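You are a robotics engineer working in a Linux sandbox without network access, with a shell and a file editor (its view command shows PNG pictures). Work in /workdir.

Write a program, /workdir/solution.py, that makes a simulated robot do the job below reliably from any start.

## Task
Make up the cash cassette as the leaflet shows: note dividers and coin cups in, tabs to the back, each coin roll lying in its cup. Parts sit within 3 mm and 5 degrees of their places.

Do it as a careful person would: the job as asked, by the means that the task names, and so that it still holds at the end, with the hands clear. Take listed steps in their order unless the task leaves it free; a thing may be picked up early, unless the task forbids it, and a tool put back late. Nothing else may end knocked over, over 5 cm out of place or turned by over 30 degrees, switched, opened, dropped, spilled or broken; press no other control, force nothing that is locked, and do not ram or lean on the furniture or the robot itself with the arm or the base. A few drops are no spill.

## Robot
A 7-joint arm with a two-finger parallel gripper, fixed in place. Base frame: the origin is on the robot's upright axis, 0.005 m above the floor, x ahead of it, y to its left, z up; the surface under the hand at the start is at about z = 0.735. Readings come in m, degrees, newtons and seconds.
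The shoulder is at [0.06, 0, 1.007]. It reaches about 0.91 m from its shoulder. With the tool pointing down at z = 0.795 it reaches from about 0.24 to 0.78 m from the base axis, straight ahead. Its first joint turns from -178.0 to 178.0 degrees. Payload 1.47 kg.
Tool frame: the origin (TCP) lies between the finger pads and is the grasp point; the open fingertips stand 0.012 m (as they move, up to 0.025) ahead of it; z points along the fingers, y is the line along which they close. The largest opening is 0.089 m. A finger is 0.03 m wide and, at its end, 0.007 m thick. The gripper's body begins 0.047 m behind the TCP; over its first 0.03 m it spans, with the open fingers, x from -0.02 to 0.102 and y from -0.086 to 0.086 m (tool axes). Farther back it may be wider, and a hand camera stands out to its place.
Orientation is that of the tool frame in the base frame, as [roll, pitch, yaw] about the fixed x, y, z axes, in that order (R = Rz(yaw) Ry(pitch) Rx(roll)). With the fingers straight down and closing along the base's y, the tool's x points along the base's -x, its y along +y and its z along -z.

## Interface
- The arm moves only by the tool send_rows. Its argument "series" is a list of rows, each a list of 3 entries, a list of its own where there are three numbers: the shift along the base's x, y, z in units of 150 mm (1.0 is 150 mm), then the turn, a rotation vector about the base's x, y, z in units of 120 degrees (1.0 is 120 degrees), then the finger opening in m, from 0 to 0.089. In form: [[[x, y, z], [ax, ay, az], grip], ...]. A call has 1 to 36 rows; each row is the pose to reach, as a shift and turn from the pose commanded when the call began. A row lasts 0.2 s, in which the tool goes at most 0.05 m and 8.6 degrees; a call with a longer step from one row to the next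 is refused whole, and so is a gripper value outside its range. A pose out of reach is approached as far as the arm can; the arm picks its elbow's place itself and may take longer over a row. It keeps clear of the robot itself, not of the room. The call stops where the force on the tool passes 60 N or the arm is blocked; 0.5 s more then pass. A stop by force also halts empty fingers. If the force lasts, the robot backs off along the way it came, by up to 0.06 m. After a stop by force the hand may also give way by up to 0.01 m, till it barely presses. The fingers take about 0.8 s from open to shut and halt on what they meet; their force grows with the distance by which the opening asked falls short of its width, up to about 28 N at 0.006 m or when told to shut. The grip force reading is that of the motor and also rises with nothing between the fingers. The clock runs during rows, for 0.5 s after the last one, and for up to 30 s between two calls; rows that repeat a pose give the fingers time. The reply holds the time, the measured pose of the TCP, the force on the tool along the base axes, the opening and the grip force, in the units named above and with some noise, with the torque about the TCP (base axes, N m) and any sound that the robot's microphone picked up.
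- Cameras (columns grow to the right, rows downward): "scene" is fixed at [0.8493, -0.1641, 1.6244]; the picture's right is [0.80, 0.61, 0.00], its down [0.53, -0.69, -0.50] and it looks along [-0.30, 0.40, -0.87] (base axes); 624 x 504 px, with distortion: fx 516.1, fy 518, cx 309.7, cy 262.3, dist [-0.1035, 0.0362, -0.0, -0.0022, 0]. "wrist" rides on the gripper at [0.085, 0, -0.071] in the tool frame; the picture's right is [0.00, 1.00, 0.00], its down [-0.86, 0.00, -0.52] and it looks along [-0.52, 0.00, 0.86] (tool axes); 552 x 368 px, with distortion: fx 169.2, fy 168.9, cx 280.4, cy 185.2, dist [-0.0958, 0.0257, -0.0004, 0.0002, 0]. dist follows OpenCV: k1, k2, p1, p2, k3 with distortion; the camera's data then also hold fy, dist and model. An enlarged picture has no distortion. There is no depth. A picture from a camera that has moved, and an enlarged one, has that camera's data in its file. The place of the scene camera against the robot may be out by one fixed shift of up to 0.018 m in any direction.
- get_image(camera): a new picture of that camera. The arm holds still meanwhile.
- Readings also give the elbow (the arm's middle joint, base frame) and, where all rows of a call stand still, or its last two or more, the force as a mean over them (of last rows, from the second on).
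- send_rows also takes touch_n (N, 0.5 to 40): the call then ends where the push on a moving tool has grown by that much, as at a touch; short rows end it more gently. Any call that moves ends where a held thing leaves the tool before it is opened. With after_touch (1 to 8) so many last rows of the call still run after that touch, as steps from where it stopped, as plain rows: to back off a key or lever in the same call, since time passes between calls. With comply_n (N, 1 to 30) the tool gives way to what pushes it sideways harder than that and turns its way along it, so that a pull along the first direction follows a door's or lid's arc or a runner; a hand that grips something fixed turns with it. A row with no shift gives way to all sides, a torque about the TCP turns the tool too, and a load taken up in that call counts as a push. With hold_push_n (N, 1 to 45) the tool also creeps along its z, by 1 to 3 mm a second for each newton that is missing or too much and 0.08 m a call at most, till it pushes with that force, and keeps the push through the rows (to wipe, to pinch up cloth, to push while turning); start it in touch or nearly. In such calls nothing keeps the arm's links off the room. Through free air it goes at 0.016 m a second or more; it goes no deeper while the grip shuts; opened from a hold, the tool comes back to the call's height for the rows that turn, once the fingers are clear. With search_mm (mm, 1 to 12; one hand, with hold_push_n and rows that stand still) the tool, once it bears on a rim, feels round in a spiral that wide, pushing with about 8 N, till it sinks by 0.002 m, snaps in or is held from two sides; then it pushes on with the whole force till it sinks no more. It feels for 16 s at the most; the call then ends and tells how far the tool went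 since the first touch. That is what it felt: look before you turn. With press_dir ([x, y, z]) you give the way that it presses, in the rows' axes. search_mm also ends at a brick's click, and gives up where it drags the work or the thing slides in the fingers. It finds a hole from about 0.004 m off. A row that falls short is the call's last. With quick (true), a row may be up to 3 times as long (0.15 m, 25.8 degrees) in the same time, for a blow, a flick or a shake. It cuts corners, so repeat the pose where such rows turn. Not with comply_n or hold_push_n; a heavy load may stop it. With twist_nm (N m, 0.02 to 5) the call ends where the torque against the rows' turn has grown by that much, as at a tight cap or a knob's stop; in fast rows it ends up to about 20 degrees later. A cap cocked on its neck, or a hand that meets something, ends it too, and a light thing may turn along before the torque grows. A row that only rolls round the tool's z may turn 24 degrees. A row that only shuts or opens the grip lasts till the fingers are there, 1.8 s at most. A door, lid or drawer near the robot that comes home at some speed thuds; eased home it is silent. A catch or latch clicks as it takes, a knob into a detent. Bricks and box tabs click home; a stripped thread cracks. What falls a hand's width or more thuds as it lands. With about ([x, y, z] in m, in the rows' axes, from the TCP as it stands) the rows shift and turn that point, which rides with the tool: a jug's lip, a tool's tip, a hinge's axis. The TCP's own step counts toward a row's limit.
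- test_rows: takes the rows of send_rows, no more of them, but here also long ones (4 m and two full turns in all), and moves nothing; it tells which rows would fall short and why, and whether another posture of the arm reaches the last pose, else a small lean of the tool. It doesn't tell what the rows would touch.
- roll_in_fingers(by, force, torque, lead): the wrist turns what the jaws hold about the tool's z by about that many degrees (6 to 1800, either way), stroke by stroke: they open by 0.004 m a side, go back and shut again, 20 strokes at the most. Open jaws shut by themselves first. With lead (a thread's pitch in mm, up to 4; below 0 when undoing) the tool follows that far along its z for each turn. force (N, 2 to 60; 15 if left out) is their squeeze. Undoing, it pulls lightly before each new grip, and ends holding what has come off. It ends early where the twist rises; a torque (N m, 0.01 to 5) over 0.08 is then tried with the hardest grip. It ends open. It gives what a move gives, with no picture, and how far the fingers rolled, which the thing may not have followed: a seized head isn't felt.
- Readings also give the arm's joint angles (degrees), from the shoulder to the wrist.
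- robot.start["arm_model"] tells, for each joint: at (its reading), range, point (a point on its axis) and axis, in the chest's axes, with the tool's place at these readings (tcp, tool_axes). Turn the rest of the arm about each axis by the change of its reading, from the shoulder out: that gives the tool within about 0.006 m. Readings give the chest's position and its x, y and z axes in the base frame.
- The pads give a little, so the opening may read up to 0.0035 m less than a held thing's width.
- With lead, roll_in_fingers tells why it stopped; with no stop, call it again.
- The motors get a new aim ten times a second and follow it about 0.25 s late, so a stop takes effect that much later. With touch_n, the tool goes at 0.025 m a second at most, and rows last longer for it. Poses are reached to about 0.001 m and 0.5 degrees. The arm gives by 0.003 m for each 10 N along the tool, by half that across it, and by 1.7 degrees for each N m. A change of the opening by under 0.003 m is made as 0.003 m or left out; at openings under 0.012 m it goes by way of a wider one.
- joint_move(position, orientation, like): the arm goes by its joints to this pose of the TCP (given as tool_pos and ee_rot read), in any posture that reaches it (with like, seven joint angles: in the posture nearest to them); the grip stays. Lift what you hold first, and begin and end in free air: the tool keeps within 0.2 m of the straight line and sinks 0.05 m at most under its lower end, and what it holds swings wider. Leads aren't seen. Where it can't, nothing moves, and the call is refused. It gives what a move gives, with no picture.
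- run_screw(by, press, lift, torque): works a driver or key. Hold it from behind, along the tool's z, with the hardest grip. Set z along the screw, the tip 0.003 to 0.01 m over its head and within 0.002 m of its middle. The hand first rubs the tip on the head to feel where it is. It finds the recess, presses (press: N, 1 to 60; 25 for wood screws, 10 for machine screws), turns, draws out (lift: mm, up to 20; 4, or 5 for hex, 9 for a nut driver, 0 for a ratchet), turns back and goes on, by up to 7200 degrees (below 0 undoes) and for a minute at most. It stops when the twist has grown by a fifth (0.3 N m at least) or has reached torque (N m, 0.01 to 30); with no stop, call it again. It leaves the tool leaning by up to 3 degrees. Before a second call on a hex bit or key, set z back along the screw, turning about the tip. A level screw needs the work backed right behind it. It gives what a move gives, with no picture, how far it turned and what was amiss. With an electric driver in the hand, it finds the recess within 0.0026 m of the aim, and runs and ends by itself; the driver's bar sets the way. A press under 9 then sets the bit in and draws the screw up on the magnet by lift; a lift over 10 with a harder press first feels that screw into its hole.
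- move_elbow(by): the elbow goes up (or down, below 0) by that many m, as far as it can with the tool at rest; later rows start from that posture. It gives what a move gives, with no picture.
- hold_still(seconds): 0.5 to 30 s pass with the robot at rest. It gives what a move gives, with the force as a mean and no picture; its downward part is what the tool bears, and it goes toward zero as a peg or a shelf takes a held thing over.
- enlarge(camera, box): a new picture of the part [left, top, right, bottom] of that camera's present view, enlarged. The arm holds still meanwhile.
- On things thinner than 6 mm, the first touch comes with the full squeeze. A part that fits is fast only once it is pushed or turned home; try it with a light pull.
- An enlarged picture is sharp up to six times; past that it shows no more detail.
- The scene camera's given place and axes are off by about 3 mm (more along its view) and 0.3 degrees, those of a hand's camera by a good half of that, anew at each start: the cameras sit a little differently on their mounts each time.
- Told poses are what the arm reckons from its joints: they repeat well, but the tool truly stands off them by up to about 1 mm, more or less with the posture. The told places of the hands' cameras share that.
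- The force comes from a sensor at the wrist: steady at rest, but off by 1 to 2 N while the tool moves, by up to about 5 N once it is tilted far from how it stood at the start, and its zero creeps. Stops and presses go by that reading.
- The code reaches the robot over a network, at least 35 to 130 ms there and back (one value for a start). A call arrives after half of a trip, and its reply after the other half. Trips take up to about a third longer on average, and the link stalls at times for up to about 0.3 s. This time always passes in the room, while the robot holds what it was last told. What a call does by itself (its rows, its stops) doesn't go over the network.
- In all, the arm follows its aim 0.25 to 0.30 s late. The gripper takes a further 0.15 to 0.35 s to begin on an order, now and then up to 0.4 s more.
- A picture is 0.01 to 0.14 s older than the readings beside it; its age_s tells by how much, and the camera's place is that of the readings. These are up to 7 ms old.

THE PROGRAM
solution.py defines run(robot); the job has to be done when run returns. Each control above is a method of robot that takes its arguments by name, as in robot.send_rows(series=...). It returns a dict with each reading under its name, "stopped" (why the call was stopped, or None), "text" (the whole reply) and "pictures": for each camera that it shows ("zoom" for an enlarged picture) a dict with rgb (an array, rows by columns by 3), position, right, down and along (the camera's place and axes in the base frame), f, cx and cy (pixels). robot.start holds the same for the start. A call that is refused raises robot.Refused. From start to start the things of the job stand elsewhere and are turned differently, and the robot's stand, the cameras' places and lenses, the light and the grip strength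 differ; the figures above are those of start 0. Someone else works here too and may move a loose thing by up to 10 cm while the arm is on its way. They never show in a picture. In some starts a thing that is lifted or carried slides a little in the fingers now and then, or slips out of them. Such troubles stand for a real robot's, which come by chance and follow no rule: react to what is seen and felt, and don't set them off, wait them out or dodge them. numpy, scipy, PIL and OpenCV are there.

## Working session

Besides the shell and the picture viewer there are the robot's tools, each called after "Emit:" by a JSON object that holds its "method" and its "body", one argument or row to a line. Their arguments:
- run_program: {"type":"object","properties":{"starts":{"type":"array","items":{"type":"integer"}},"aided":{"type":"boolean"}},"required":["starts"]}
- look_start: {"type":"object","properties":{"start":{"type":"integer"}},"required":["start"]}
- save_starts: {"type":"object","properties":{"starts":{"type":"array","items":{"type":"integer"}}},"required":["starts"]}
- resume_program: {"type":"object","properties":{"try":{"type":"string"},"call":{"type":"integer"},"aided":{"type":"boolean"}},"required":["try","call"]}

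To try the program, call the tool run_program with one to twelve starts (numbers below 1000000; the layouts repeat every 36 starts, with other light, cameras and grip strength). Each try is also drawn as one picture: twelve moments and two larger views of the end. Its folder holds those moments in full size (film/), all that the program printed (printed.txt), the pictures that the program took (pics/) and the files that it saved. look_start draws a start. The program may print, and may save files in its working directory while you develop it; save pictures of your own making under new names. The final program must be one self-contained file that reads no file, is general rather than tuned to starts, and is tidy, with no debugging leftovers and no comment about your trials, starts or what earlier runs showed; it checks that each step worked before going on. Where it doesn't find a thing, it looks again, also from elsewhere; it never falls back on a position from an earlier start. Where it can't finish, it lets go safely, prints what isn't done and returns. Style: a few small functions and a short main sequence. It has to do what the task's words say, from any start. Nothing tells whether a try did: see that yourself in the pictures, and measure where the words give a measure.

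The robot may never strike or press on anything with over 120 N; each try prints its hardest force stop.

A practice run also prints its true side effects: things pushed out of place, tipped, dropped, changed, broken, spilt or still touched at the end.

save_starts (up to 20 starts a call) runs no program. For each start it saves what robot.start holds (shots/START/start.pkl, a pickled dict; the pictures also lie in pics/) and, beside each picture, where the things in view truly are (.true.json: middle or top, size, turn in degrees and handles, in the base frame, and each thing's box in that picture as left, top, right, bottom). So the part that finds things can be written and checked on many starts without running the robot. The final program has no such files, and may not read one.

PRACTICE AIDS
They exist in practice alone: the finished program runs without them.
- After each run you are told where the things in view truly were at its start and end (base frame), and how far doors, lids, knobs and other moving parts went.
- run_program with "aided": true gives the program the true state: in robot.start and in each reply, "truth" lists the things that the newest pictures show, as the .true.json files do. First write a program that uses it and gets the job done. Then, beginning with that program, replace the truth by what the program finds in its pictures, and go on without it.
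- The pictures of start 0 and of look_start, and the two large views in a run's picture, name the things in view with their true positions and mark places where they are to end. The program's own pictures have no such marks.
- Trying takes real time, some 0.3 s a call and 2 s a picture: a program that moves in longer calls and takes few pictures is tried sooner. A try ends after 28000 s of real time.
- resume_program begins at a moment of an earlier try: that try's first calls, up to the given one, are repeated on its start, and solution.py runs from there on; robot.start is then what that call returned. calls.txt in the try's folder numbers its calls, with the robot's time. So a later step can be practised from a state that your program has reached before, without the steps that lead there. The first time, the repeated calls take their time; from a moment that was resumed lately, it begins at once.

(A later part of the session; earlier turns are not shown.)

View /workdir/v/a.png

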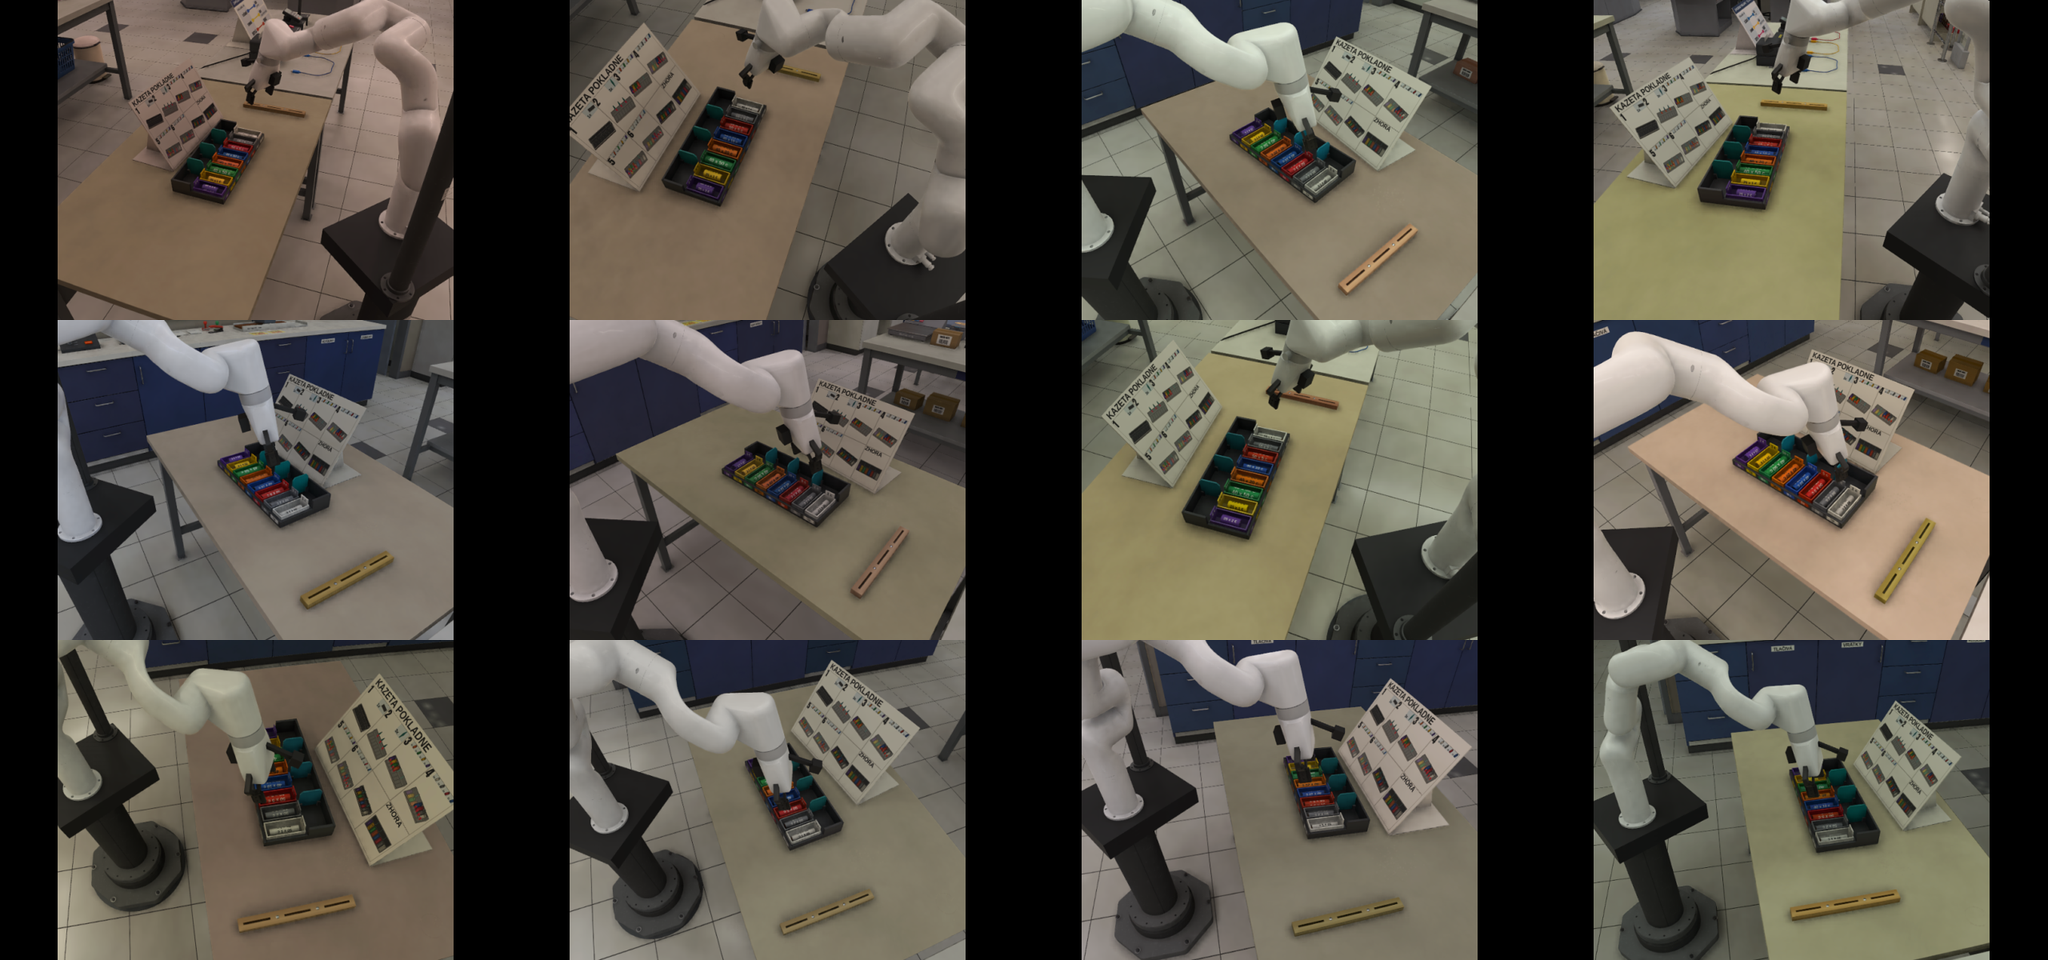

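Emit:
{"method": "run_program", "body": {
  "starts": [141,142,143,144,146,147,148,149,150,151,152,153]
}}

```text
start 141: the program ran to its end; ended at 816 s after 495 calls; force stops 0; side effects: none; picture: runs/028_start141/film.png
truly, at the start (base frame, m): cash cassette middle [0.536, 0.388, 0.764], turned -42.0 degrees; two euro coin cup middle [0.362, 0.593, 0.76], turned -39.0 degrees; two euro coin roll middle [0.399, 0.261, 0.749], turned -54.0 degrees; one euro coin cup middle [0.625, 0.074, 0.76], turned -34.0 degrees; one euro coin roll middle [0.505, 0.108, 0.747], turned -46.0 degrees; fifty cent coin cup middle [0.889, 0.244, 0.76], turned -28.0 degrees; fifty cent coin roll middle [0.277, 0.392, 0.748], turned -34.0 degrees; twenty cent coin cup middle [0.162, 0.554, 0.76], turned -21.0 degrees; twenty cent coin roll middle [0.503, 0.197, 0.747], turned -51.0 degrees; ten cent coin cup middle [0.29, 0.673, 0.76], turned -34.0 degrees; ten cent coin roll middle [0.561, 0.087, 0.746], turned -44.0 degrees; five cent coin cup middle [0.224, 0.469, 0.76], turned -34.0 degrees; five cent coin roll middle [0.342, 0.306, 0.746], turned -43.0 degrees; two cent coin cup middle [0.761, 0.232, 0.76], turned -37.0 degrees; two cent coin roll middle [0.45, 0.225, 0.745], turned -35.0 degrees; one cent coin cup middle [0.77, 0.11, 0.76], turned -48.0 degrees
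truly, at the end (base frame, m): cash cassette middle [0.536, 0.388, 0.764], turned -42.0 degrees; two euro coin cup middle [0.38, 0.48, 0.766], turned -42.0 degrees; two euro coin roll middle [0.38, 0.48, 0.759], turned -42.0 degrees; one euro coin cup middle [0.417, 0.446, 0.766], turned -42.0 degrees; one euro coin roll middle [0.418, 0.446, 0.757], turned -41.0 degrees; fifty cent coin cup middle [0.456, 0.413, 0.766], turned -42.0 degrees; fifty cent coin roll middle [0.456, 0.413, 0.758], turned -42.0 degrees; twenty cent coin cup middle [0.494, 0.378, 0.766], turned -41.0 degrees; twenty cent coin roll middle [0.494, 0.378, 0.757], turned -42.0 degrees; ten cent coin cup middle [0.532, 0.345, 0.766], turned -42.0 degrees; ten cent coin roll middle [0.532, 0.345, 0.756], turned -41.0 degrees; five cent coin cup middle [0.57, 0.311, 0.766], turned -42.0 degrees; five cent coin roll middle [0.571, 0.311, 0.757], turned -42.0 degrees; two cent coin cup middle [0.608, 0.277, 0.766], turned -42.0 degrees; two cent coin roll middle [0.609, 0.277, 0.755], turned -42.0 degrees; one cent coin cup middle [0.646, 0.243, 0.766], turned -42.0 degrees
The cassette is made up.

start 142: the program ran to its end; ended at 889 s after 524 calls; force stops 0; side effects: none; picture: runs/028_start142/film.png
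truly, at the start (base frame, m): cash cassette middle [0.597, 0.251, 0.771], turned -52.0 degrees; two euro coin cup middle [0.464, 0.465, 0.767], turned -53.0 degrees; two euro coin roll middle [0.401, 0.146, 0.757], turned -75.0 degrees; one euro coin cup middle [0.665, -0.037, 0.767], turned -47.0 degrees; one euro coin roll middle [0.523, 0.008, 0.756], turned -65.0 degrees; fifty cent coin cup middle [0.835, -0.024, 0.767], turned -64.0 degrees; fifty cent coin roll middle [0.324, 0.298, 0.756], turned -69.0 degrees; twenty cent coin cup middle [0.259, 0.473, 0.767], turned -74.0 degrees; twenty cent coin roll middle [0.518, 0.069, 0.755], turned -45.0 degrees; ten cent coin cup middle [0.381, 0.568, 0.767], turned -62.0 degrees; ten cent coin roll middle [0.551, -0.035, 0.754], turned -39.0 degrees; five cent coin cup middle [0.339, 0.42, 0.767], turned -73.0 degrees; five cent coin roll middle [0.38, 0.191, 0.755], turned -56.0 degrees; two cent coin cup middle [0.776, 0.023, 0.767], turned -59.0 degrees; two cent coin roll middle [0.489, 0.111, 0.754], turned -51.0 degrees; one cent coin cup middle [0.702, -0.101, 0.767], turned -63.0 degrees
truly, at the end (base frame, m): cash cassette middle [0.597, 0.251, 0.771], turned -52.0 degrees; two euro coin cup middle [0.466, 0.363, 0.773], turned -52.0 degrees; two euro coin roll middle [0.466, 0.362, 0.766], turned -52.0 degrees; one euro coin cup middle [0.496, 0.326, 0.773], turned -52.0 degrees; one euro coin roll middle [0.495, 0.325, 0.765], turned -52.0 degrees; fifty cent coin cup middle [0.526, 0.287, 0.773], turned -52.0 degrees; fifty cent coin roll middle [0.525, 0.288, 0.766], turned -52.0 degrees; twenty cent coin cup middle [0.556, 0.249, 0.773], turned -52.0 degrees; twenty cent coin roll middle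 [0.556, 0.248, 0.765], turned -51.0 degrees; ten cent coin cup middle [0.586, 0.212, 0.773], turned -52.0 degrees; ten cent coin roll middle [0.586, 0.212, 0.763], turned 129.0 degrees; five cent coin cup middle [0.616, 0.173, 0.773], turned -52.0 degrees; five cent coin roll middle [0.617, 0.172, 0.764], turned -52.0 degrees; two cent coin cup middle [0.645, 0.135, 0.773], turned -52.0 degrees; two cent coin roll middle [0.645, 0.135, 0.763], turned -51.0 degrees; one cent coin cup middle [0.675, 0.097, 0.773], turned -52.0 degrees
1 cent cup: it has been moved
10 cent roll: the arm was stopped on its way
The cassette is made up.

start 143: the program ran to its end; ended at 872 s after 509 calls; force stops 0; side effects: none; picture: runs/028_start143/film.png
truly, at the start (base frame, m): cash cassette middle [0.591, 0.313, 0.777], turned -52.0 degrees; two euro coin cup middle [0.427, 0.525, 0.772], turned -44.0 degrees; two euro coin roll middle [0.431, 0.201, 0.761], turned -57.0 degrees; one euro coin cup middle [0.615, -0.028, 0.772], turned -49.0 degrees; one euro coin roll middle [0.544, 0.067, 0.76], turned -59.0 degrees; fifty cent coin cup middle [0.865, 0.064, 0.772], turned -48.0 degrees; fifty cent coin roll middle [0.317, 0.342, 0.761], turned -54.0 degrees; twenty cent coin cup middle [0.258, 0.49, 0.772], turned -39.0 degrees; twenty cent coin roll middle [0.477, 0.103, 0.76], turned -64.0 degrees; ten cent coin cup middle [0.36, 0.585, 0.772], turned -37.0 degrees; ten cent coin roll middle [0.584, 0.034, 0.758], turned -53.0 degrees; five cent coin cup middle [0.326, 0.439, 0.772], turned -58.0 degrees; five cent coin roll middle [0.355, 0.243, 0.759], turned -47.0 degrees; two cent coin cup middle [0.804, 0.135, 0.772], turned -39.0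 degrees; two cent coin roll middle [0.452, 0.145, 0.758], turned -51.0 degrees; one cent coin cup middle [0.692, -0.082, 0.772], turned -43.0 degrees
truly, at the end (base frame, m): cash cassette middle [0.591, 0.313, 0.777], turned -52.0 degrees; two euro coin cup middle [0.452, 0.435, 0.779], turned -52.0 degrees; two euro coin roll middle [0.452, 0.434, 0.772], turned -52.0 degrees; one euro coin cup middle [0.483, 0.393, 0.779], turned -52.0 degrees; one euro coin roll middle [0.483, 0.394, 0.771], turned -52.0 degrees; fifty cent coin cup middle [0.516, 0.353, 0.779], turned -52.0 degrees; fifty cent coin roll middle [0.515, 0.353, 0.771], turned -52.0 degrees; twenty cent coin cup middle [0.547, 0.312, 0.779], turned -52.0 degrees; twenty cent coin roll middle [0.547, 0.311, 0.77], turned -52.0 degrees; ten cent coin cup middle [0.579, 0.27, 0.779], turned -52.0 degrees; ten cent coin roll middle [0.579, 0.271, 0.769], turned -53.0 degrees; five cent coin cup middle [0.61, 0.229, 0.779], turned -52.0 degrees; five cent coin roll middle [0.61, 0.229, 0.77], turned -52.0 degrees; two cent coin cup middle [0.642, 0.189, 0.779], turned -52.0 degrees; two cent coin roll middle [0.643, 0.188, 0.768], turned -51.0 degrees; one cent coin cup middle [0.674, 0.147, 0.779], turned -52.0 degrees
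The cassette is made up.

start 144: the program ran to its end; ended at 970 s after 553 calls; force stops 0; side effects: none; picture: runs/028_start144/film.png
truly, at the start (base frame, m): cash cassette middle [0.585, 0.375, 0.764], turned -45.0 degrees; two euro coin cup middle [0.427, 0.608, 0.759], turned -37.0 degrees; two euro coin roll middle [0.415, 0.252, 0.748], turned -34.0 degrees; one euro coin cup middle [0.684, 0.108, 0.759], turned -47.0 degrees; one euro coin roll middle [0.528, 0.136, 0.747], turned -56.0 degrees; fifty cent coin cup middle [0.866, 0.174, 0.759], turned -48.0 degrees; fifty cent coin roll middle [0.291, 0.386, 0.748], turned -42.0 degrees; twenty cent coin cup middle [0.242, 0.557, 0.759], turned -48.0 degrees; twenty cent coin roll middle [0.504, 0.211, 0.747], turned -46.0 degrees; ten cent coin cup middle [0.37, 0.651, 0.759], turned -43.0 degrees; ten cent coin roll middle [0.602, 0.119, 0.745], turned -43.0 degrees; five cent coin cup middle [0.257, 0.437, 0.759], turned -50.0 degrees; five cent coin roll middle [0.379, 0.329, 0.746], turned -37.0 degrees; two cent coin cup middle [0.787, 0.211, 0.759], turned -42.0 degrees; two cent coin roll middle [0.463, 0.227, 0.745], turned -43.0 degrees; one cent coin cup middle [0.738, 0.037, 0.759], turned -44.0 degrees
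truly, at the end (base frame, m): cash cassette middle [0.585, 0.375, 0.764], turned -45.0 degrees; two euro coin cup middle [0.431, 0.476, 0.766], turned -45.0 degrees; two euro coin roll middle [0.432, 0.475, 0.759], turned -44.0 degrees; one euro coin cup middle [0.468, 0.44, 0.766], turned -44.0 degrees; one euro coin roll middle [0.468, 0.44, 0.757], turned -45.0 degrees; fifty cent coin cup middle [0.505, 0.404, 0.766], turned -45.0 degrees; fifty cent coin roll middle [0.504, 0.405, 0.758], turned -45.0 degrees; twenty cent coin cup middle [0.542, 0.368, 0.766], turned -44.0 degrees; twenty cent coin roll middle [0.541, 0.368, 0.757], turned -45.0 degrees; ten cent coin cup middle [0.579, 0.332, 0.766], turned -45.0 degrees; ten cent coin roll middle [0.578, 0.332, 0.756], turned -45.0 degrees; five cent coin cup middle [0.616, 0.295, 0.766], turned -44.0 degrees; five cent coin roll middle [0.614, 0.294, 0.756], turned -45.0 degrees; two cent coin cup middle [0.652, 0.259, 0.766], turned -45.0 degrees; two cent coin roll middle [0.654, 0.258, 0.755], turned -45.0 degrees; one cent coin cup middle [0.689, 0.223, 0.766], turned -45.0 degrees
2 euro cup: it has been moved
The cassette is made up.

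start 146: the program ran to its end; ended at 1127 s after 624 calls; force stops 0; side effects: none; picture: runs/028_start146/film.png
truly, at the start (base frame, m): cash cassette middle [0.517, 0.468, 0.766], turned -34.0 degrees; two euro coin cup middle [0.318, 0.662, 0.762], turned -41.0 degrees; two euro coin roll middle [0.403, 0.335, 0.751], turned -34.0 degrees; one euro coin cup middle [0.659, 0.206, 0.762], turned -42.0 degrees; one euro coin roll middle [0.483, 0.191, 0.749], turned -40.0 degrees; fifty cent coin cup middle [0.815, 0.317, 0.762], turned -39.0 degrees; fifty cent coin roll middle [0.232, 0.422, 0.75], turned -42.0 degrees; twenty cent coin cup middle [0.095, 0.528, 0.762], turned -52.0 degrees; twenty cent coin roll middle [0.477, 0.281, 0.749], turned -40.0 degrees; ten cent coin cup middle [0.175, 0.686, 0.762], turned -57.0 degrees; ten cent coin roll middle [0.568, 0.209, 0.748], turned -49.0 degrees; five cent coin cup middle [0.228, 0.548, 0.762], turned -29.0 degrees; five cent coin roll middle [0.337, 0.353, 0.748], turned -26.0 degrees; two cent coin cup middle [0.737, 0.326, 0.762], turned -33.0 degrees; two cent coin roll middle [0.42, 0.285, 0.747], turned -33.0 degrees; one cent coin cup middle [0.721, 0.167, 0.762], turned -35.0 degrees
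truly, at the end (base frame, m): cash cassette middle [0.517, 0.468, 0.766], turned -34.0 degrees; two euro coin cup middle [0.345, 0.541, 0.768], turned -34.0 degrees; two euro coin roll middle [0.345, 0.54, 0.761], turned -34.0 degrees; one euro coin cup middle [0.388, 0.511, 0.768], turned -34.0 degrees; one euro coin roll middle [0.388, 0.511, 0.76], turned -32.0 degrees; fifty cent coin cup middle [0.431, 0.482, 0.768], turned -34.0 degrees; fifty cent coin roll middle [0.432, 0.482, 0.76], turned -34.0 degrees; twenty cent coin cup middle [0.475, 0.453, 0.768], turned -33.0 degrees; twenty cent coin roll middle [0.474, 0.452, 0.759], turned -34.0 degrees; ten cent coin cup middle [0.519, 0.424, 0.768], turned -34.0 degrees; ten cent coin roll middle [0.518, 0.423, 0.758], turned -33.0 degrees; five cent coin cup middle [0.562, 0.395, 0.768], turned -34.0 degrees; five cent coin roll middle [0.563, 0.395, 0.759], turned -34.0 degrees; two cent coin cup middle [0.607, 0.366, 0.768], turned -34.0 degrees; two cent coin roll middle [0.605, 0.368, 0.758], turned -34.0 degrees; one cent coin cup middle [0.65, 0.336, 0.768], turned -34.0 degrees
10 cent cup: the fingers met something on the way down
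1 cent roll: it has been moved
The cassette is made up.

start 147: the program ran to its end; ended at 808 s after 476 calls; force stops 0; side effects: none; picture: runs/028_start147/film.png
truly, at the start (base frame, m): cash cassette middle [0.576, 0.336, 0.775], turned -47.0 degrees; two euro coin cup middle [0.436, 0.584, 0.771], turned -42.0 degrees; two euro coin roll middle [0.414, 0.237, 0.759], turned -44.0 degrees; one euro coin cup middle [0.64, 0.019, 0.771], turned -53.0 degrees; one euro coin roll middle [0.538, 0.079, 0.758], turned -47.0 degrees; fifty cent coin cup middle [0.864, 0.107, 0.771], turned -60.0 degrees; fifty cent coin roll middle [0.298, 0.352, 0.758], turned -62.0 degrees; twenty cent coin cup middle [0.199, 0.509, 0.771], turned -55.0 degrees; twenty cent coin roll middle [0.497, 0.147, 0.757], turned -65.0 degrees; ten cent coin cup middle [0.367, 0.646, 0.771], turned -60.0 degrees; ten cent coin roll middle [0.579, 0.061, 0.756], turned -43.0 degrees; five cent coin cup middle [0.303, 0.484, 0.771], turned -30.0 degrees; five cent coin roll middle [0.368, 0.267, 0.757], turned -36.0 degrees; two cent coin cup middle [0.777, 0.151, 0.771], turned -44.0 degrees; two cent coin roll middle [0.436, 0.193, 0.755], turned -55.0 degrees; one cent coin cup middle [0.753, -0.001, 0.771], turned -56.0 degrees
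truly, at the end (base frame, m): cash cassette middle [0.576, 0.336, 0.775], turned -47.0 degrees; two euro coin cup middle [0.419, 0.449, 0.777], turned -47.0 degrees; two euro coin roll middle [0.419, 0.449, 0.77], turned -47.0 degrees; one euro coin cup middle [0.456, 0.409, 0.777], turned -47.0 degrees; one euro coin roll middle [0.455, 0.409, 0.769], turned -47.0 degrees; fifty cent coin cup middle [0.493, 0.37, 0.777], turned -47.0 degrees; fifty cent coin roll middle [0.493, 0.369, 0.769], turned -47.0 degrees; twenty cent coin cup middle [0.53, 0.33, 0.777], turned -47.0 degrees; twenty cent coin roll middle [0.529, 0.33, 0.768], turned -46.0 degrees; ten cent coin cup middle [0.567, 0.291, 0.777], turned -47.0 degrees; ten cent coin roll middle [0.565, 0.292, 0.767], turned -47.0 degrees; five cent coin cup middle [0.604, 0.251, 0.777], turned -47.0 degrees; five cent coin roll middle [0.602, 0.251, 0.768], turned -47.0 degrees; two cent coin cup middle [0.641, 0.212, 0.777], turned -47.0 degrees; two cent coin roll middle [0.641, 0.212, 0.766], turned -47.0 degrees; one cent coin cup middle [0.678, 0.172, 0.777], turned -47.0 degrees
The cassette is made up.

start 148: the program ran to its end; ended at 912 s after 525 calls; force stops 0; side effects: none; picture: runs/028_start148/film.png
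truly, at the start (base frame, m): cash cassette middle [0.602, 0.313, 0.759], turned -41.0 degrees; two euro coin cup middle [0.477, 0.556, 0.756], turned -42.0 degrees; two euro coin roll middle [0.434, 0.215, 0.745], turned -50.0 degrees; one euro coin cup middle [0.624, -0.034, 0.756], turned -59.0 degrees; one euro coin roll middle [0.538, 0.059, 0.744], turned -41.0 degrees; fifty cent coin cup middle [0.892, 0.198, 0.756], turned -79.0 degrees; fifty cent coin roll middle [0.314, 0.325, 0.745], turned -53.0 degrees; twenty cent coin cup middle [0.226, 0.488, 0.756], turned -60.0 degrees; twenty cent coin roll middle [0.503, 0.094, 0.744], turned -50.0 degrees; ten cent coin cup middle [0.339, 0.576, 0.756], turned -29.0 degrees; ten cent coin roll middle [0.572, 0.023, 0.742], turned -57.0 degrees; five cent coin cup middle [0.325, 0.43, 0.756], turned -37.0 degrees; five cent coin roll middle [0.396, 0.259, 0.743], turned -57.0 degrees; two cent coin cup middle [0.812, 0.09, 0.756], turned -62.0 degrees; two cent coin roll middle [0.447, 0.165, 0.742], turned -59.0 degrees; one cent coin cup middle [0.737, -0.036, 0.756], turned -56.0 degrees
truly, at the end (base frame, m): cash cassette middle [0.602, 0.313, 0.759], turned -41.0 degrees; two euro coin cup middle [0.452, 0.398, 0.761], turned -41.0 degrees; two euro coin roll middle [0.452, 0.397, 0.755], turned -42.0 degrees; one euro coin cup middle [0.489, 0.366, 0.761], turned -40.0 degrees; one euro coin roll middle [0.489, 0.366, 0.754], turned -41.0 degrees; fifty cent coin cup middle [0.525, 0.335, 0.761], turned -41.0 degrees; fifty cent coin roll middle [0.525, 0.334, 0.754], turned -42.0 degrees; twenty cent coin cup middle [0.563, 0.304, 0.761], turned -41.0 degrees; twenty cent coin roll middle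 [0.563, 0.302, 0.754], turned -40.0 degrees; ten cent coin cup middle [0.599, 0.272, 0.761], turned -40.0 degrees; ten cent coin roll middle [0.6, 0.271, 0.752], turned -40.0 degrees; five cent coin cup middle [0.635, 0.241, 0.761], turned -41.0 degrees; five cent coin roll middle [0.635, 0.24, 0.753], turned -41.0 degrees; two cent coin cup middle [0.673, 0.209, 0.761], turned -40.0 degrees; two cent coin roll middle [0.672, 0.208, 0.751], turned -41.0 degrees; one cent coin cup middle [0.709, 0.178, 0.761], turned -40.0 degrees
note divider 1: the arm was stopped on its way
10 cent roll: the arm was stopped on its way
The cassette is made up.

start 149: the program ran to its end; ended at 846 s after 512 calls; force stops 0; side effects: none; picture: runs/028_start149/film.png
truly, at the start (base frame, m): cash cassette middle [0.612, 0.371, 0.764], turned -48.0 degrees; two euro coin cup middle [0.453, 0.574, 0.76], turned -37.0 degrees; two euro coin roll middle [0.409, 0.208, 0.75], turned -53.0 degrees; one euro coin cup middle [0.707, 0.071, 0.76], turned -34.0 degrees; one euro coin roll middle [0.613, 0.144, 0.749], turned -63.0 degrees; fifty cent coin cup middle [0.853, 0.111, 0.76], turned -56.0 degrees; fifty cent coin roll middle [0.353, 0.38, 0.749], turned -41.0 degrees; twenty cent coin cup middle [0.233, 0.49, 0.76], turned -71.0 degrees; twenty cent coin roll middle [0.549, 0.168, 0.748], turned -49.0 degrees; ten cent coin cup middle [0.352, 0.607, 0.76], turned -59.0 degrees; ten cent coin roll middle [0.591, 0.023, 0.747], turned -16.0 degrees; five cent coin cup middle [0.33, 0.44, 0.76], turned -55.0 degrees; five cent coin roll middle [0.468, 0.273, 0.748], turned -59.0 degrees; two cent coin cup middle [0.797, 0.184, 0.76], turned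 -23.0 degrees; two cent coin roll middle [0.533, 0.238, 0.747], turned -50.0 degrees; one cent coin cup middle [0.761, -0.004, 0.76], turned -45.0 degrees
truly, at the end (base frame, m): cash cassette middle [0.612, 0.371, 0.764], turned -48.0 degrees; two euro coin cup middle [0.477, 0.471, 0.766], turned -48.0 degrees; two euro coin roll middle [0.476, 0.47, 0.76], turned -47.0 degrees; one euro coin cup middle [0.509, 0.436, 0.766], turned -48.0 degrees; one euro coin roll middle [0.509, 0.436, 0.759], turned -48.0 degrees; fifty cent coin cup middle [0.541, 0.402, 0.766], turned -48.0 degrees; fifty cent coin roll middle [0.541, 0.401, 0.759], turned -49.0 degrees; twenty cent coin cup middle [0.572, 0.367, 0.766], turned -48.0 degrees; twenty cent coin roll middle [0.572, 0.365, 0.758], turned -47.0 degrees; ten cent coin cup middle [0.604, 0.331, 0.766], turned -48.0 degrees; ten cent coin roll middle [0.604, 0.333, 0.756], turned 132.0 degrees; five cent coin cup middle [0.635, 0.296, 0.766], turned -48.0 degrees; five cent coin roll middle [0.635, 0.296, 0.758], turned -47.0 degrees; two cent coin cup middle [0.668, 0.261, 0.766], turned -48.0 degrees; two cent coin roll middle [0.666, 0.26, 0.756], turned -47.0 degrees; one cent coin cup middle [0.7, 0.226, 0.766], turned -48.0 degrees
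50 cent cup: the arm was stopped on its way
2 cent cup: the arm was stopped on its way
10 cent roll: the arm was stopped on its way
The cassette is made up.

start 150: the program ran to its end; ended at 891 s after 533 calls; force stops 0; side effects: none; picture: runs/028_start150/film.png
truly, at the start (base frame, m): cash cassette middle [0.589, 0.358, 0.771], turned -42.0 degrees; two euro coin cup middle [0.412, 0.546, 0.767], turned -46.0 degrees; two euro coin roll middle [0.407, 0.223, 0.757], turned -52.0 degrees; one euro coin cup middle [0.694, 0.05, 0.767], turned -47.0 degrees; one euro coin roll middle [0.524, 0.061, 0.756], turned -37.0 degrees; fifty cent coin cup middle [0.845, 0.064, 0.767], turned -44.0 degrees; fifty cent coin roll middle [0.298, 0.333, 0.756], turned -58.0 degrees; twenty cent coin cup middle [0.277, 0.551, 0.767], turned -56.0 degrees; twenty cent coin roll middle [0.515, 0.139, 0.755], turned -66.0 degrees; ten cent coin cup middle [0.491, 0.684, 0.767], turned -56.0 degrees; ten cent coin roll middle [0.584, 0.045, 0.754], turned -33.0 degrees; five cent coin cup middle [0.269, 0.41, 0.767], turned -60.0 degrees; five cent coin roll middle [0.383, 0.274, 0.755], turned -59.0 degrees; two cent coin cup middle [0.796, 0.162, 0.767], turned -46.0 degrees; two cent coin roll middle [0.476, 0.18, 0.754], turned -35.0 degrees; one cent coin cup middle [0.741, -0.001, 0.767], turned -57.0 degrees
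truly, at the end (base frame, m): cash cassette middle [0.589, 0.358, 0.771], turned -42.0 degrees; two euro coin cup middle [0.444, 0.445, 0.773], turned -42.0 degrees; two euro coin roll middle [0.444, 0.445, 0.766], turned -43.0 degrees; one euro coin cup middle [0.48, 0.413, 0.773], turned -42.0 degrees; one euro coin roll middle [0.48, 0.413, 0.765], turned 138.0 degrees; fifty cent coin cup middle [0.515, 0.381, 0.773], turned -42.0 degrees; fifty cent coin roll middle [0.514, 0.38, 0.766], turned -43.0 degrees; twenty cent coin cup middle [0.55, 0.35, 0.773], turned -42.0 degrees; twenty cent coin roll middle [0.548, 0.351, 0.765], turned -43.0 degrees; ten cent coin cup middle [0.584, 0.318, 0.773], turned -42.0 degrees; ten cent coin roll middle [0.585, 0.32, 0.764], turned 137.0 degrees; five cent coin cup middle [0.619, 0.287, 0.773], turned -42.0 degrees; five cent coin roll middle [0.62, 0.286, 0.765], turned -43.0 degrees; two cent coin cup middle [0.654, 0.255, 0.773], turned -42.0 degrees; two cent coin roll middle [0.653, 0.254, 0.763], turned -43.0 degrees; one cent coin cup middle [0.689, 0.223, 0.773], turned -42.0 degrees
50 cent cup: the arm was stopped on its way
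The cassette is made up.

start 151: the program ran to its end; ended at 1063 s after 591 calls; force stops 0; side effects: none; picture: runs/028_start151/film.png
truly, at the start (base frame, m): cash cassette middle [0.48, 0.482, 0.777], turned -33.0 degrees; two euro coin cup middle [0.277, 0.665, 0.773], turned -29.0 degrees; two euro coin roll middle [0.362, 0.338, 0.761], turned -37.0 degrees; one euro coin cup middle [0.649, 0.251, 0.773], turned -36.0 degrees; one euro coin roll middle [0.49, 0.228, 0.76], turned -49.0 degrees; fifty cent coin cup middle [0.812, 0.358, 0.773], turned -27.0 degrees; fifty cent coin roll middle [0.2, 0.427, 0.76], turned -33.0 degrees; twenty cent coin cup middle [0.086, 0.548, 0.773], turned -45.0 degrees; twenty cent coin roll middle [0.444, 0.27, 0.759], turned -42.0 degrees; ten cent coin cup middle [0.227, 0.722, 0.773], turned -37.0 degrees; ten cent coin roll middle [0.537, 0.183, 0.758], turned -32.0 degrees; five cent coin cup middle [0.201, 0.552, 0.773], turned -31.0 degrees; five cent coin roll middle [0.318, 0.37, 0.759], turned -39.0 degrees; two cent coin cup middle [0.723, 0.361, 0.773], turned -32.0 degrees; two cent coin roll middle [0.397, 0.299, 0.757], turned -29.0 degrees; one cent coin cup middle [0.715, 0.188, 0.773], turned -36.0 degrees
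truly, at the end (base frame, m): cash cassette middle [0.48, 0.482, 0.777], turned -33.0 degrees; two euro coin cup middle [0.299, 0.557, 0.779], turned -33.0 degrees; two euro coin roll middle [0.3, 0.557, 0.772], turned -34.0 degrees; one euro coin cup middle [0.345, 0.527, 0.779], turned -33.0 degrees; one euro coin roll middle [0.343, 0.527, 0.771], turned -33.0 degrees; fifty cent coin cup middle [0.391, 0.496, 0.779], turned -33.0 degrees; fifty cent coin roll middle [0.39, 0.498, 0.771], turned -33.0 degrees; twenty cent coin cup middle [0.436, 0.466, 0.779], turned -33.0 degrees; twenty cent coin roll middle [0.437, 0.466, 0.77], turned -33.0 degrees; ten cent coin cup middle [0.483, 0.436, 0.779], turned -33.0 degrees; ten cent coin roll middle [0.482, 0.436, 0.769], turned -33.0 degrees; five cent coin cup middle [0.528, 0.407, 0.779], turned -33.0 degrees; five cent coin roll middle [0.527, 0.407, 0.77], turned -34.0 degrees; two cent coin cup middle [0.573, 0.377, 0.779], turned -33.0 degrees; two cent coin roll middle [0.572, 0.378, 0.768], turned -33.0 degrees; one cent coin cup middle [0.62, 0.346, 0.779], turned -33.0 degrees
The cassette is made up.

start 152: the program ran to its end; ended at 885 s after 512 calls; force stops 0; side effects: none; picture: runs/028_start152/film.png
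truly, at the start (base frame, m): cash cassette middle [0.626, 0.28, 0.77], turned -52.0 degrees; two euro coin cup middle [0.507, 0.524, 0.766], turned -63.0 degrees; two euro coin roll middle [0.481, 0.223, 0.756], turned -74.0 degrees; one euro coin cup middle [0.67, -0.01, 0.766], turned -58.0 degrees; one euro coin roll middle [0.55, 0.043, 0.755], turned -35.0 degrees; fifty cent coin cup middle [0.859, 0.013, 0.766], turned -52.0 degrees; fifty cent coin roll middle [0.329, 0.329, 0.755], turned -61.0 degrees; twenty cent coin cup middle [0.299, 0.511, 0.766], turned -81.0 degrees; twenty cent coin roll middle [0.542, 0.113, 0.754], turned -55.0 degrees; ten cent coin cup middle [0.448, 0.633, 0.766], turned -83.0 degrees; ten cent coin roll middle [0.581, -0.004, 0.753], turned -61.0 degrees; five cent coin cup middle [0.319, 0.396, 0.766], turned -58.0 degrees; five cent coin roll middle [0.406, 0.229, 0.754], turned -53.0 degrees; two cent coin cup middle [0.838, 0.089, 0.766], turned -68.0 degrees; two cent coin roll middle [0.476, 0.13, 0.752], turned -57.0 degrees; one cent coin cup middle [0.68, -0.113, 0.766], turned -41.0 degrees
truly, at the end (base frame, m): cash cassette middle [0.626, 0.28, 0.77], turned -52.0 degrees; two euro coin cup middle [0.493, 0.397, 0.772], turned -52.0 degrees; two euro coin roll middle [0.493, 0.396, 0.766], turned -53.0 degrees; one euro coin cup middle [0.523, 0.357, 0.772], turned -52.0 degrees; one euro coin roll middle [0.522, 0.357, 0.764], turned 128.0 degrees; fifty cent coin cup middle [0.553, 0.319, 0.772], turned -52.0 degrees; fifty cent coin roll middle [0.553, 0.317, 0.765], turned -53.0 degrees; twenty cent coin cup middle [0.584, 0.279, 0.772], turned -52.0 degrees; twenty cent coin roll middle [0.582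, 0.279, 0.764], turned -52.0 degrees; ten cent coin cup middle [0.614, 0.24, 0.772], turned -52.0 degrees; ten cent coin roll middle [0.614, 0.24, 0.763], turned -52.0 degrees; five cent coin cup middle [0.644, 0.201, 0.772], turned -52.0 degrees; five cent coin roll middle [0.645, 0.2, 0.764], turned -52.0 degrees; two cent coin cup middle [0.675, 0.162, 0.772], turned -52.0 degrees; two cent coin roll middle [0.676, 0.161, 0.762], turned -52.0 degrees; one cent coin cup middle [0.705, 0.122, 0.772], turned -52.0 degrees
The cassette is made up.

start 153: the program ran to its end; ended at 837 s after 509 calls; force stops 0; side effects: none; picture: runs/028_start153/film.png
truly, at the start (base frame, m): cash cassette middle [0.554, 0.389, 0.777], turned -43.0 degrees; two euro coin cup middle [0.377, 0.6, 0.773], turned -38.0 degrees; two euro coin roll middle [0.415, 0.287, 0.761], turned -60.0 degrees; one euro coin cup middle [0.625, 0.071, 0.773], turned -35.0 degrees; one euro coin roll middle [0.509, 0.146, 0.76], turned -42.0 degrees; fifty cent coin cup middle [0.862, 0.215, 0.773], turned -43.0 degrees; fifty cent coin roll middle [0.275, 0.402, 0.76], turned -41.0 degrees; twenty cent coin cup middle [0.187, 0.553, 0.773], turned -46.0 degrees; twenty cent coin roll middle [0.474, 0.193, 0.759], turned -49.0 degrees; ten cent coin cup middle [0.316, 0.705, 0.773], turned -26.0 degrees; ten cent coin roll middle [0.579, 0.113, 0.758], turned -39.0 degrees; five cent coin cup middle [0.225, 0.468, 0.773], turned -61.0 degrees; five cent coin roll middle [0.363, 0.335, 0.759], turned -38.0 degrees; two cent coin cup middle [0.772, 0.215, 0.773], turned -41.0 degrees; two cent coin roll middle [0.433, 0.228, 0.757], turned -46.0 degrees; one cent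 coin cup middle [0.728, 0.056, 0.773], turned -55.0 degrees
truly, at the end (base frame, m): cash cassette middle [0.554, 0.389, 0.777], turned -43.0 degrees; two euro coin cup middle [0.389, 0.493, 0.779], turned -43.0 degrees; two euro coin roll middle [0.389, 0.492, 0.772], turned -43.0 degrees; one euro coin cup middle [0.429, 0.455, 0.779], turned -43.0 degrees; one euro coin roll middle [0.43, 0.454, 0.771], turned -43.0 degrees; fifty cent coin cup middle [0.469, 0.418, 0.779], turned -43.0 degrees; fifty cent coin roll middle [0.469, 0.419, 0.771], turned -43.0 degrees; twenty cent coin cup middle [0.508, 0.381, 0.779], turned -43.0 degrees; twenty cent coin roll middle [0.508, 0.38, 0.77], turned -43.0 degrees; ten cent coin cup middle [0.548, 0.343, 0.779], turned -43.0 degrees; ten cent coin roll middle [0.548, 0.342, 0.768], turned -43.0 degrees; five cent coin cup middle [0.588, 0.306, 0.779], turned -43.0 degrees; five cent coin roll middle [0.587, 0.305, 0.769], turned -43.0 degrees; two cent coin cup middle [0.627, 0.27, 0.779], turned -43.0 degrees; two cent coin roll middle [0.626, 0.269, 0.768], turned -43.0 degrees; one cent coin cup middle [0.667, 0.232, 0.779], turned -43.0 degrees
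1 euro cup: the arm was stopped on its way
The cassette is made up.
```

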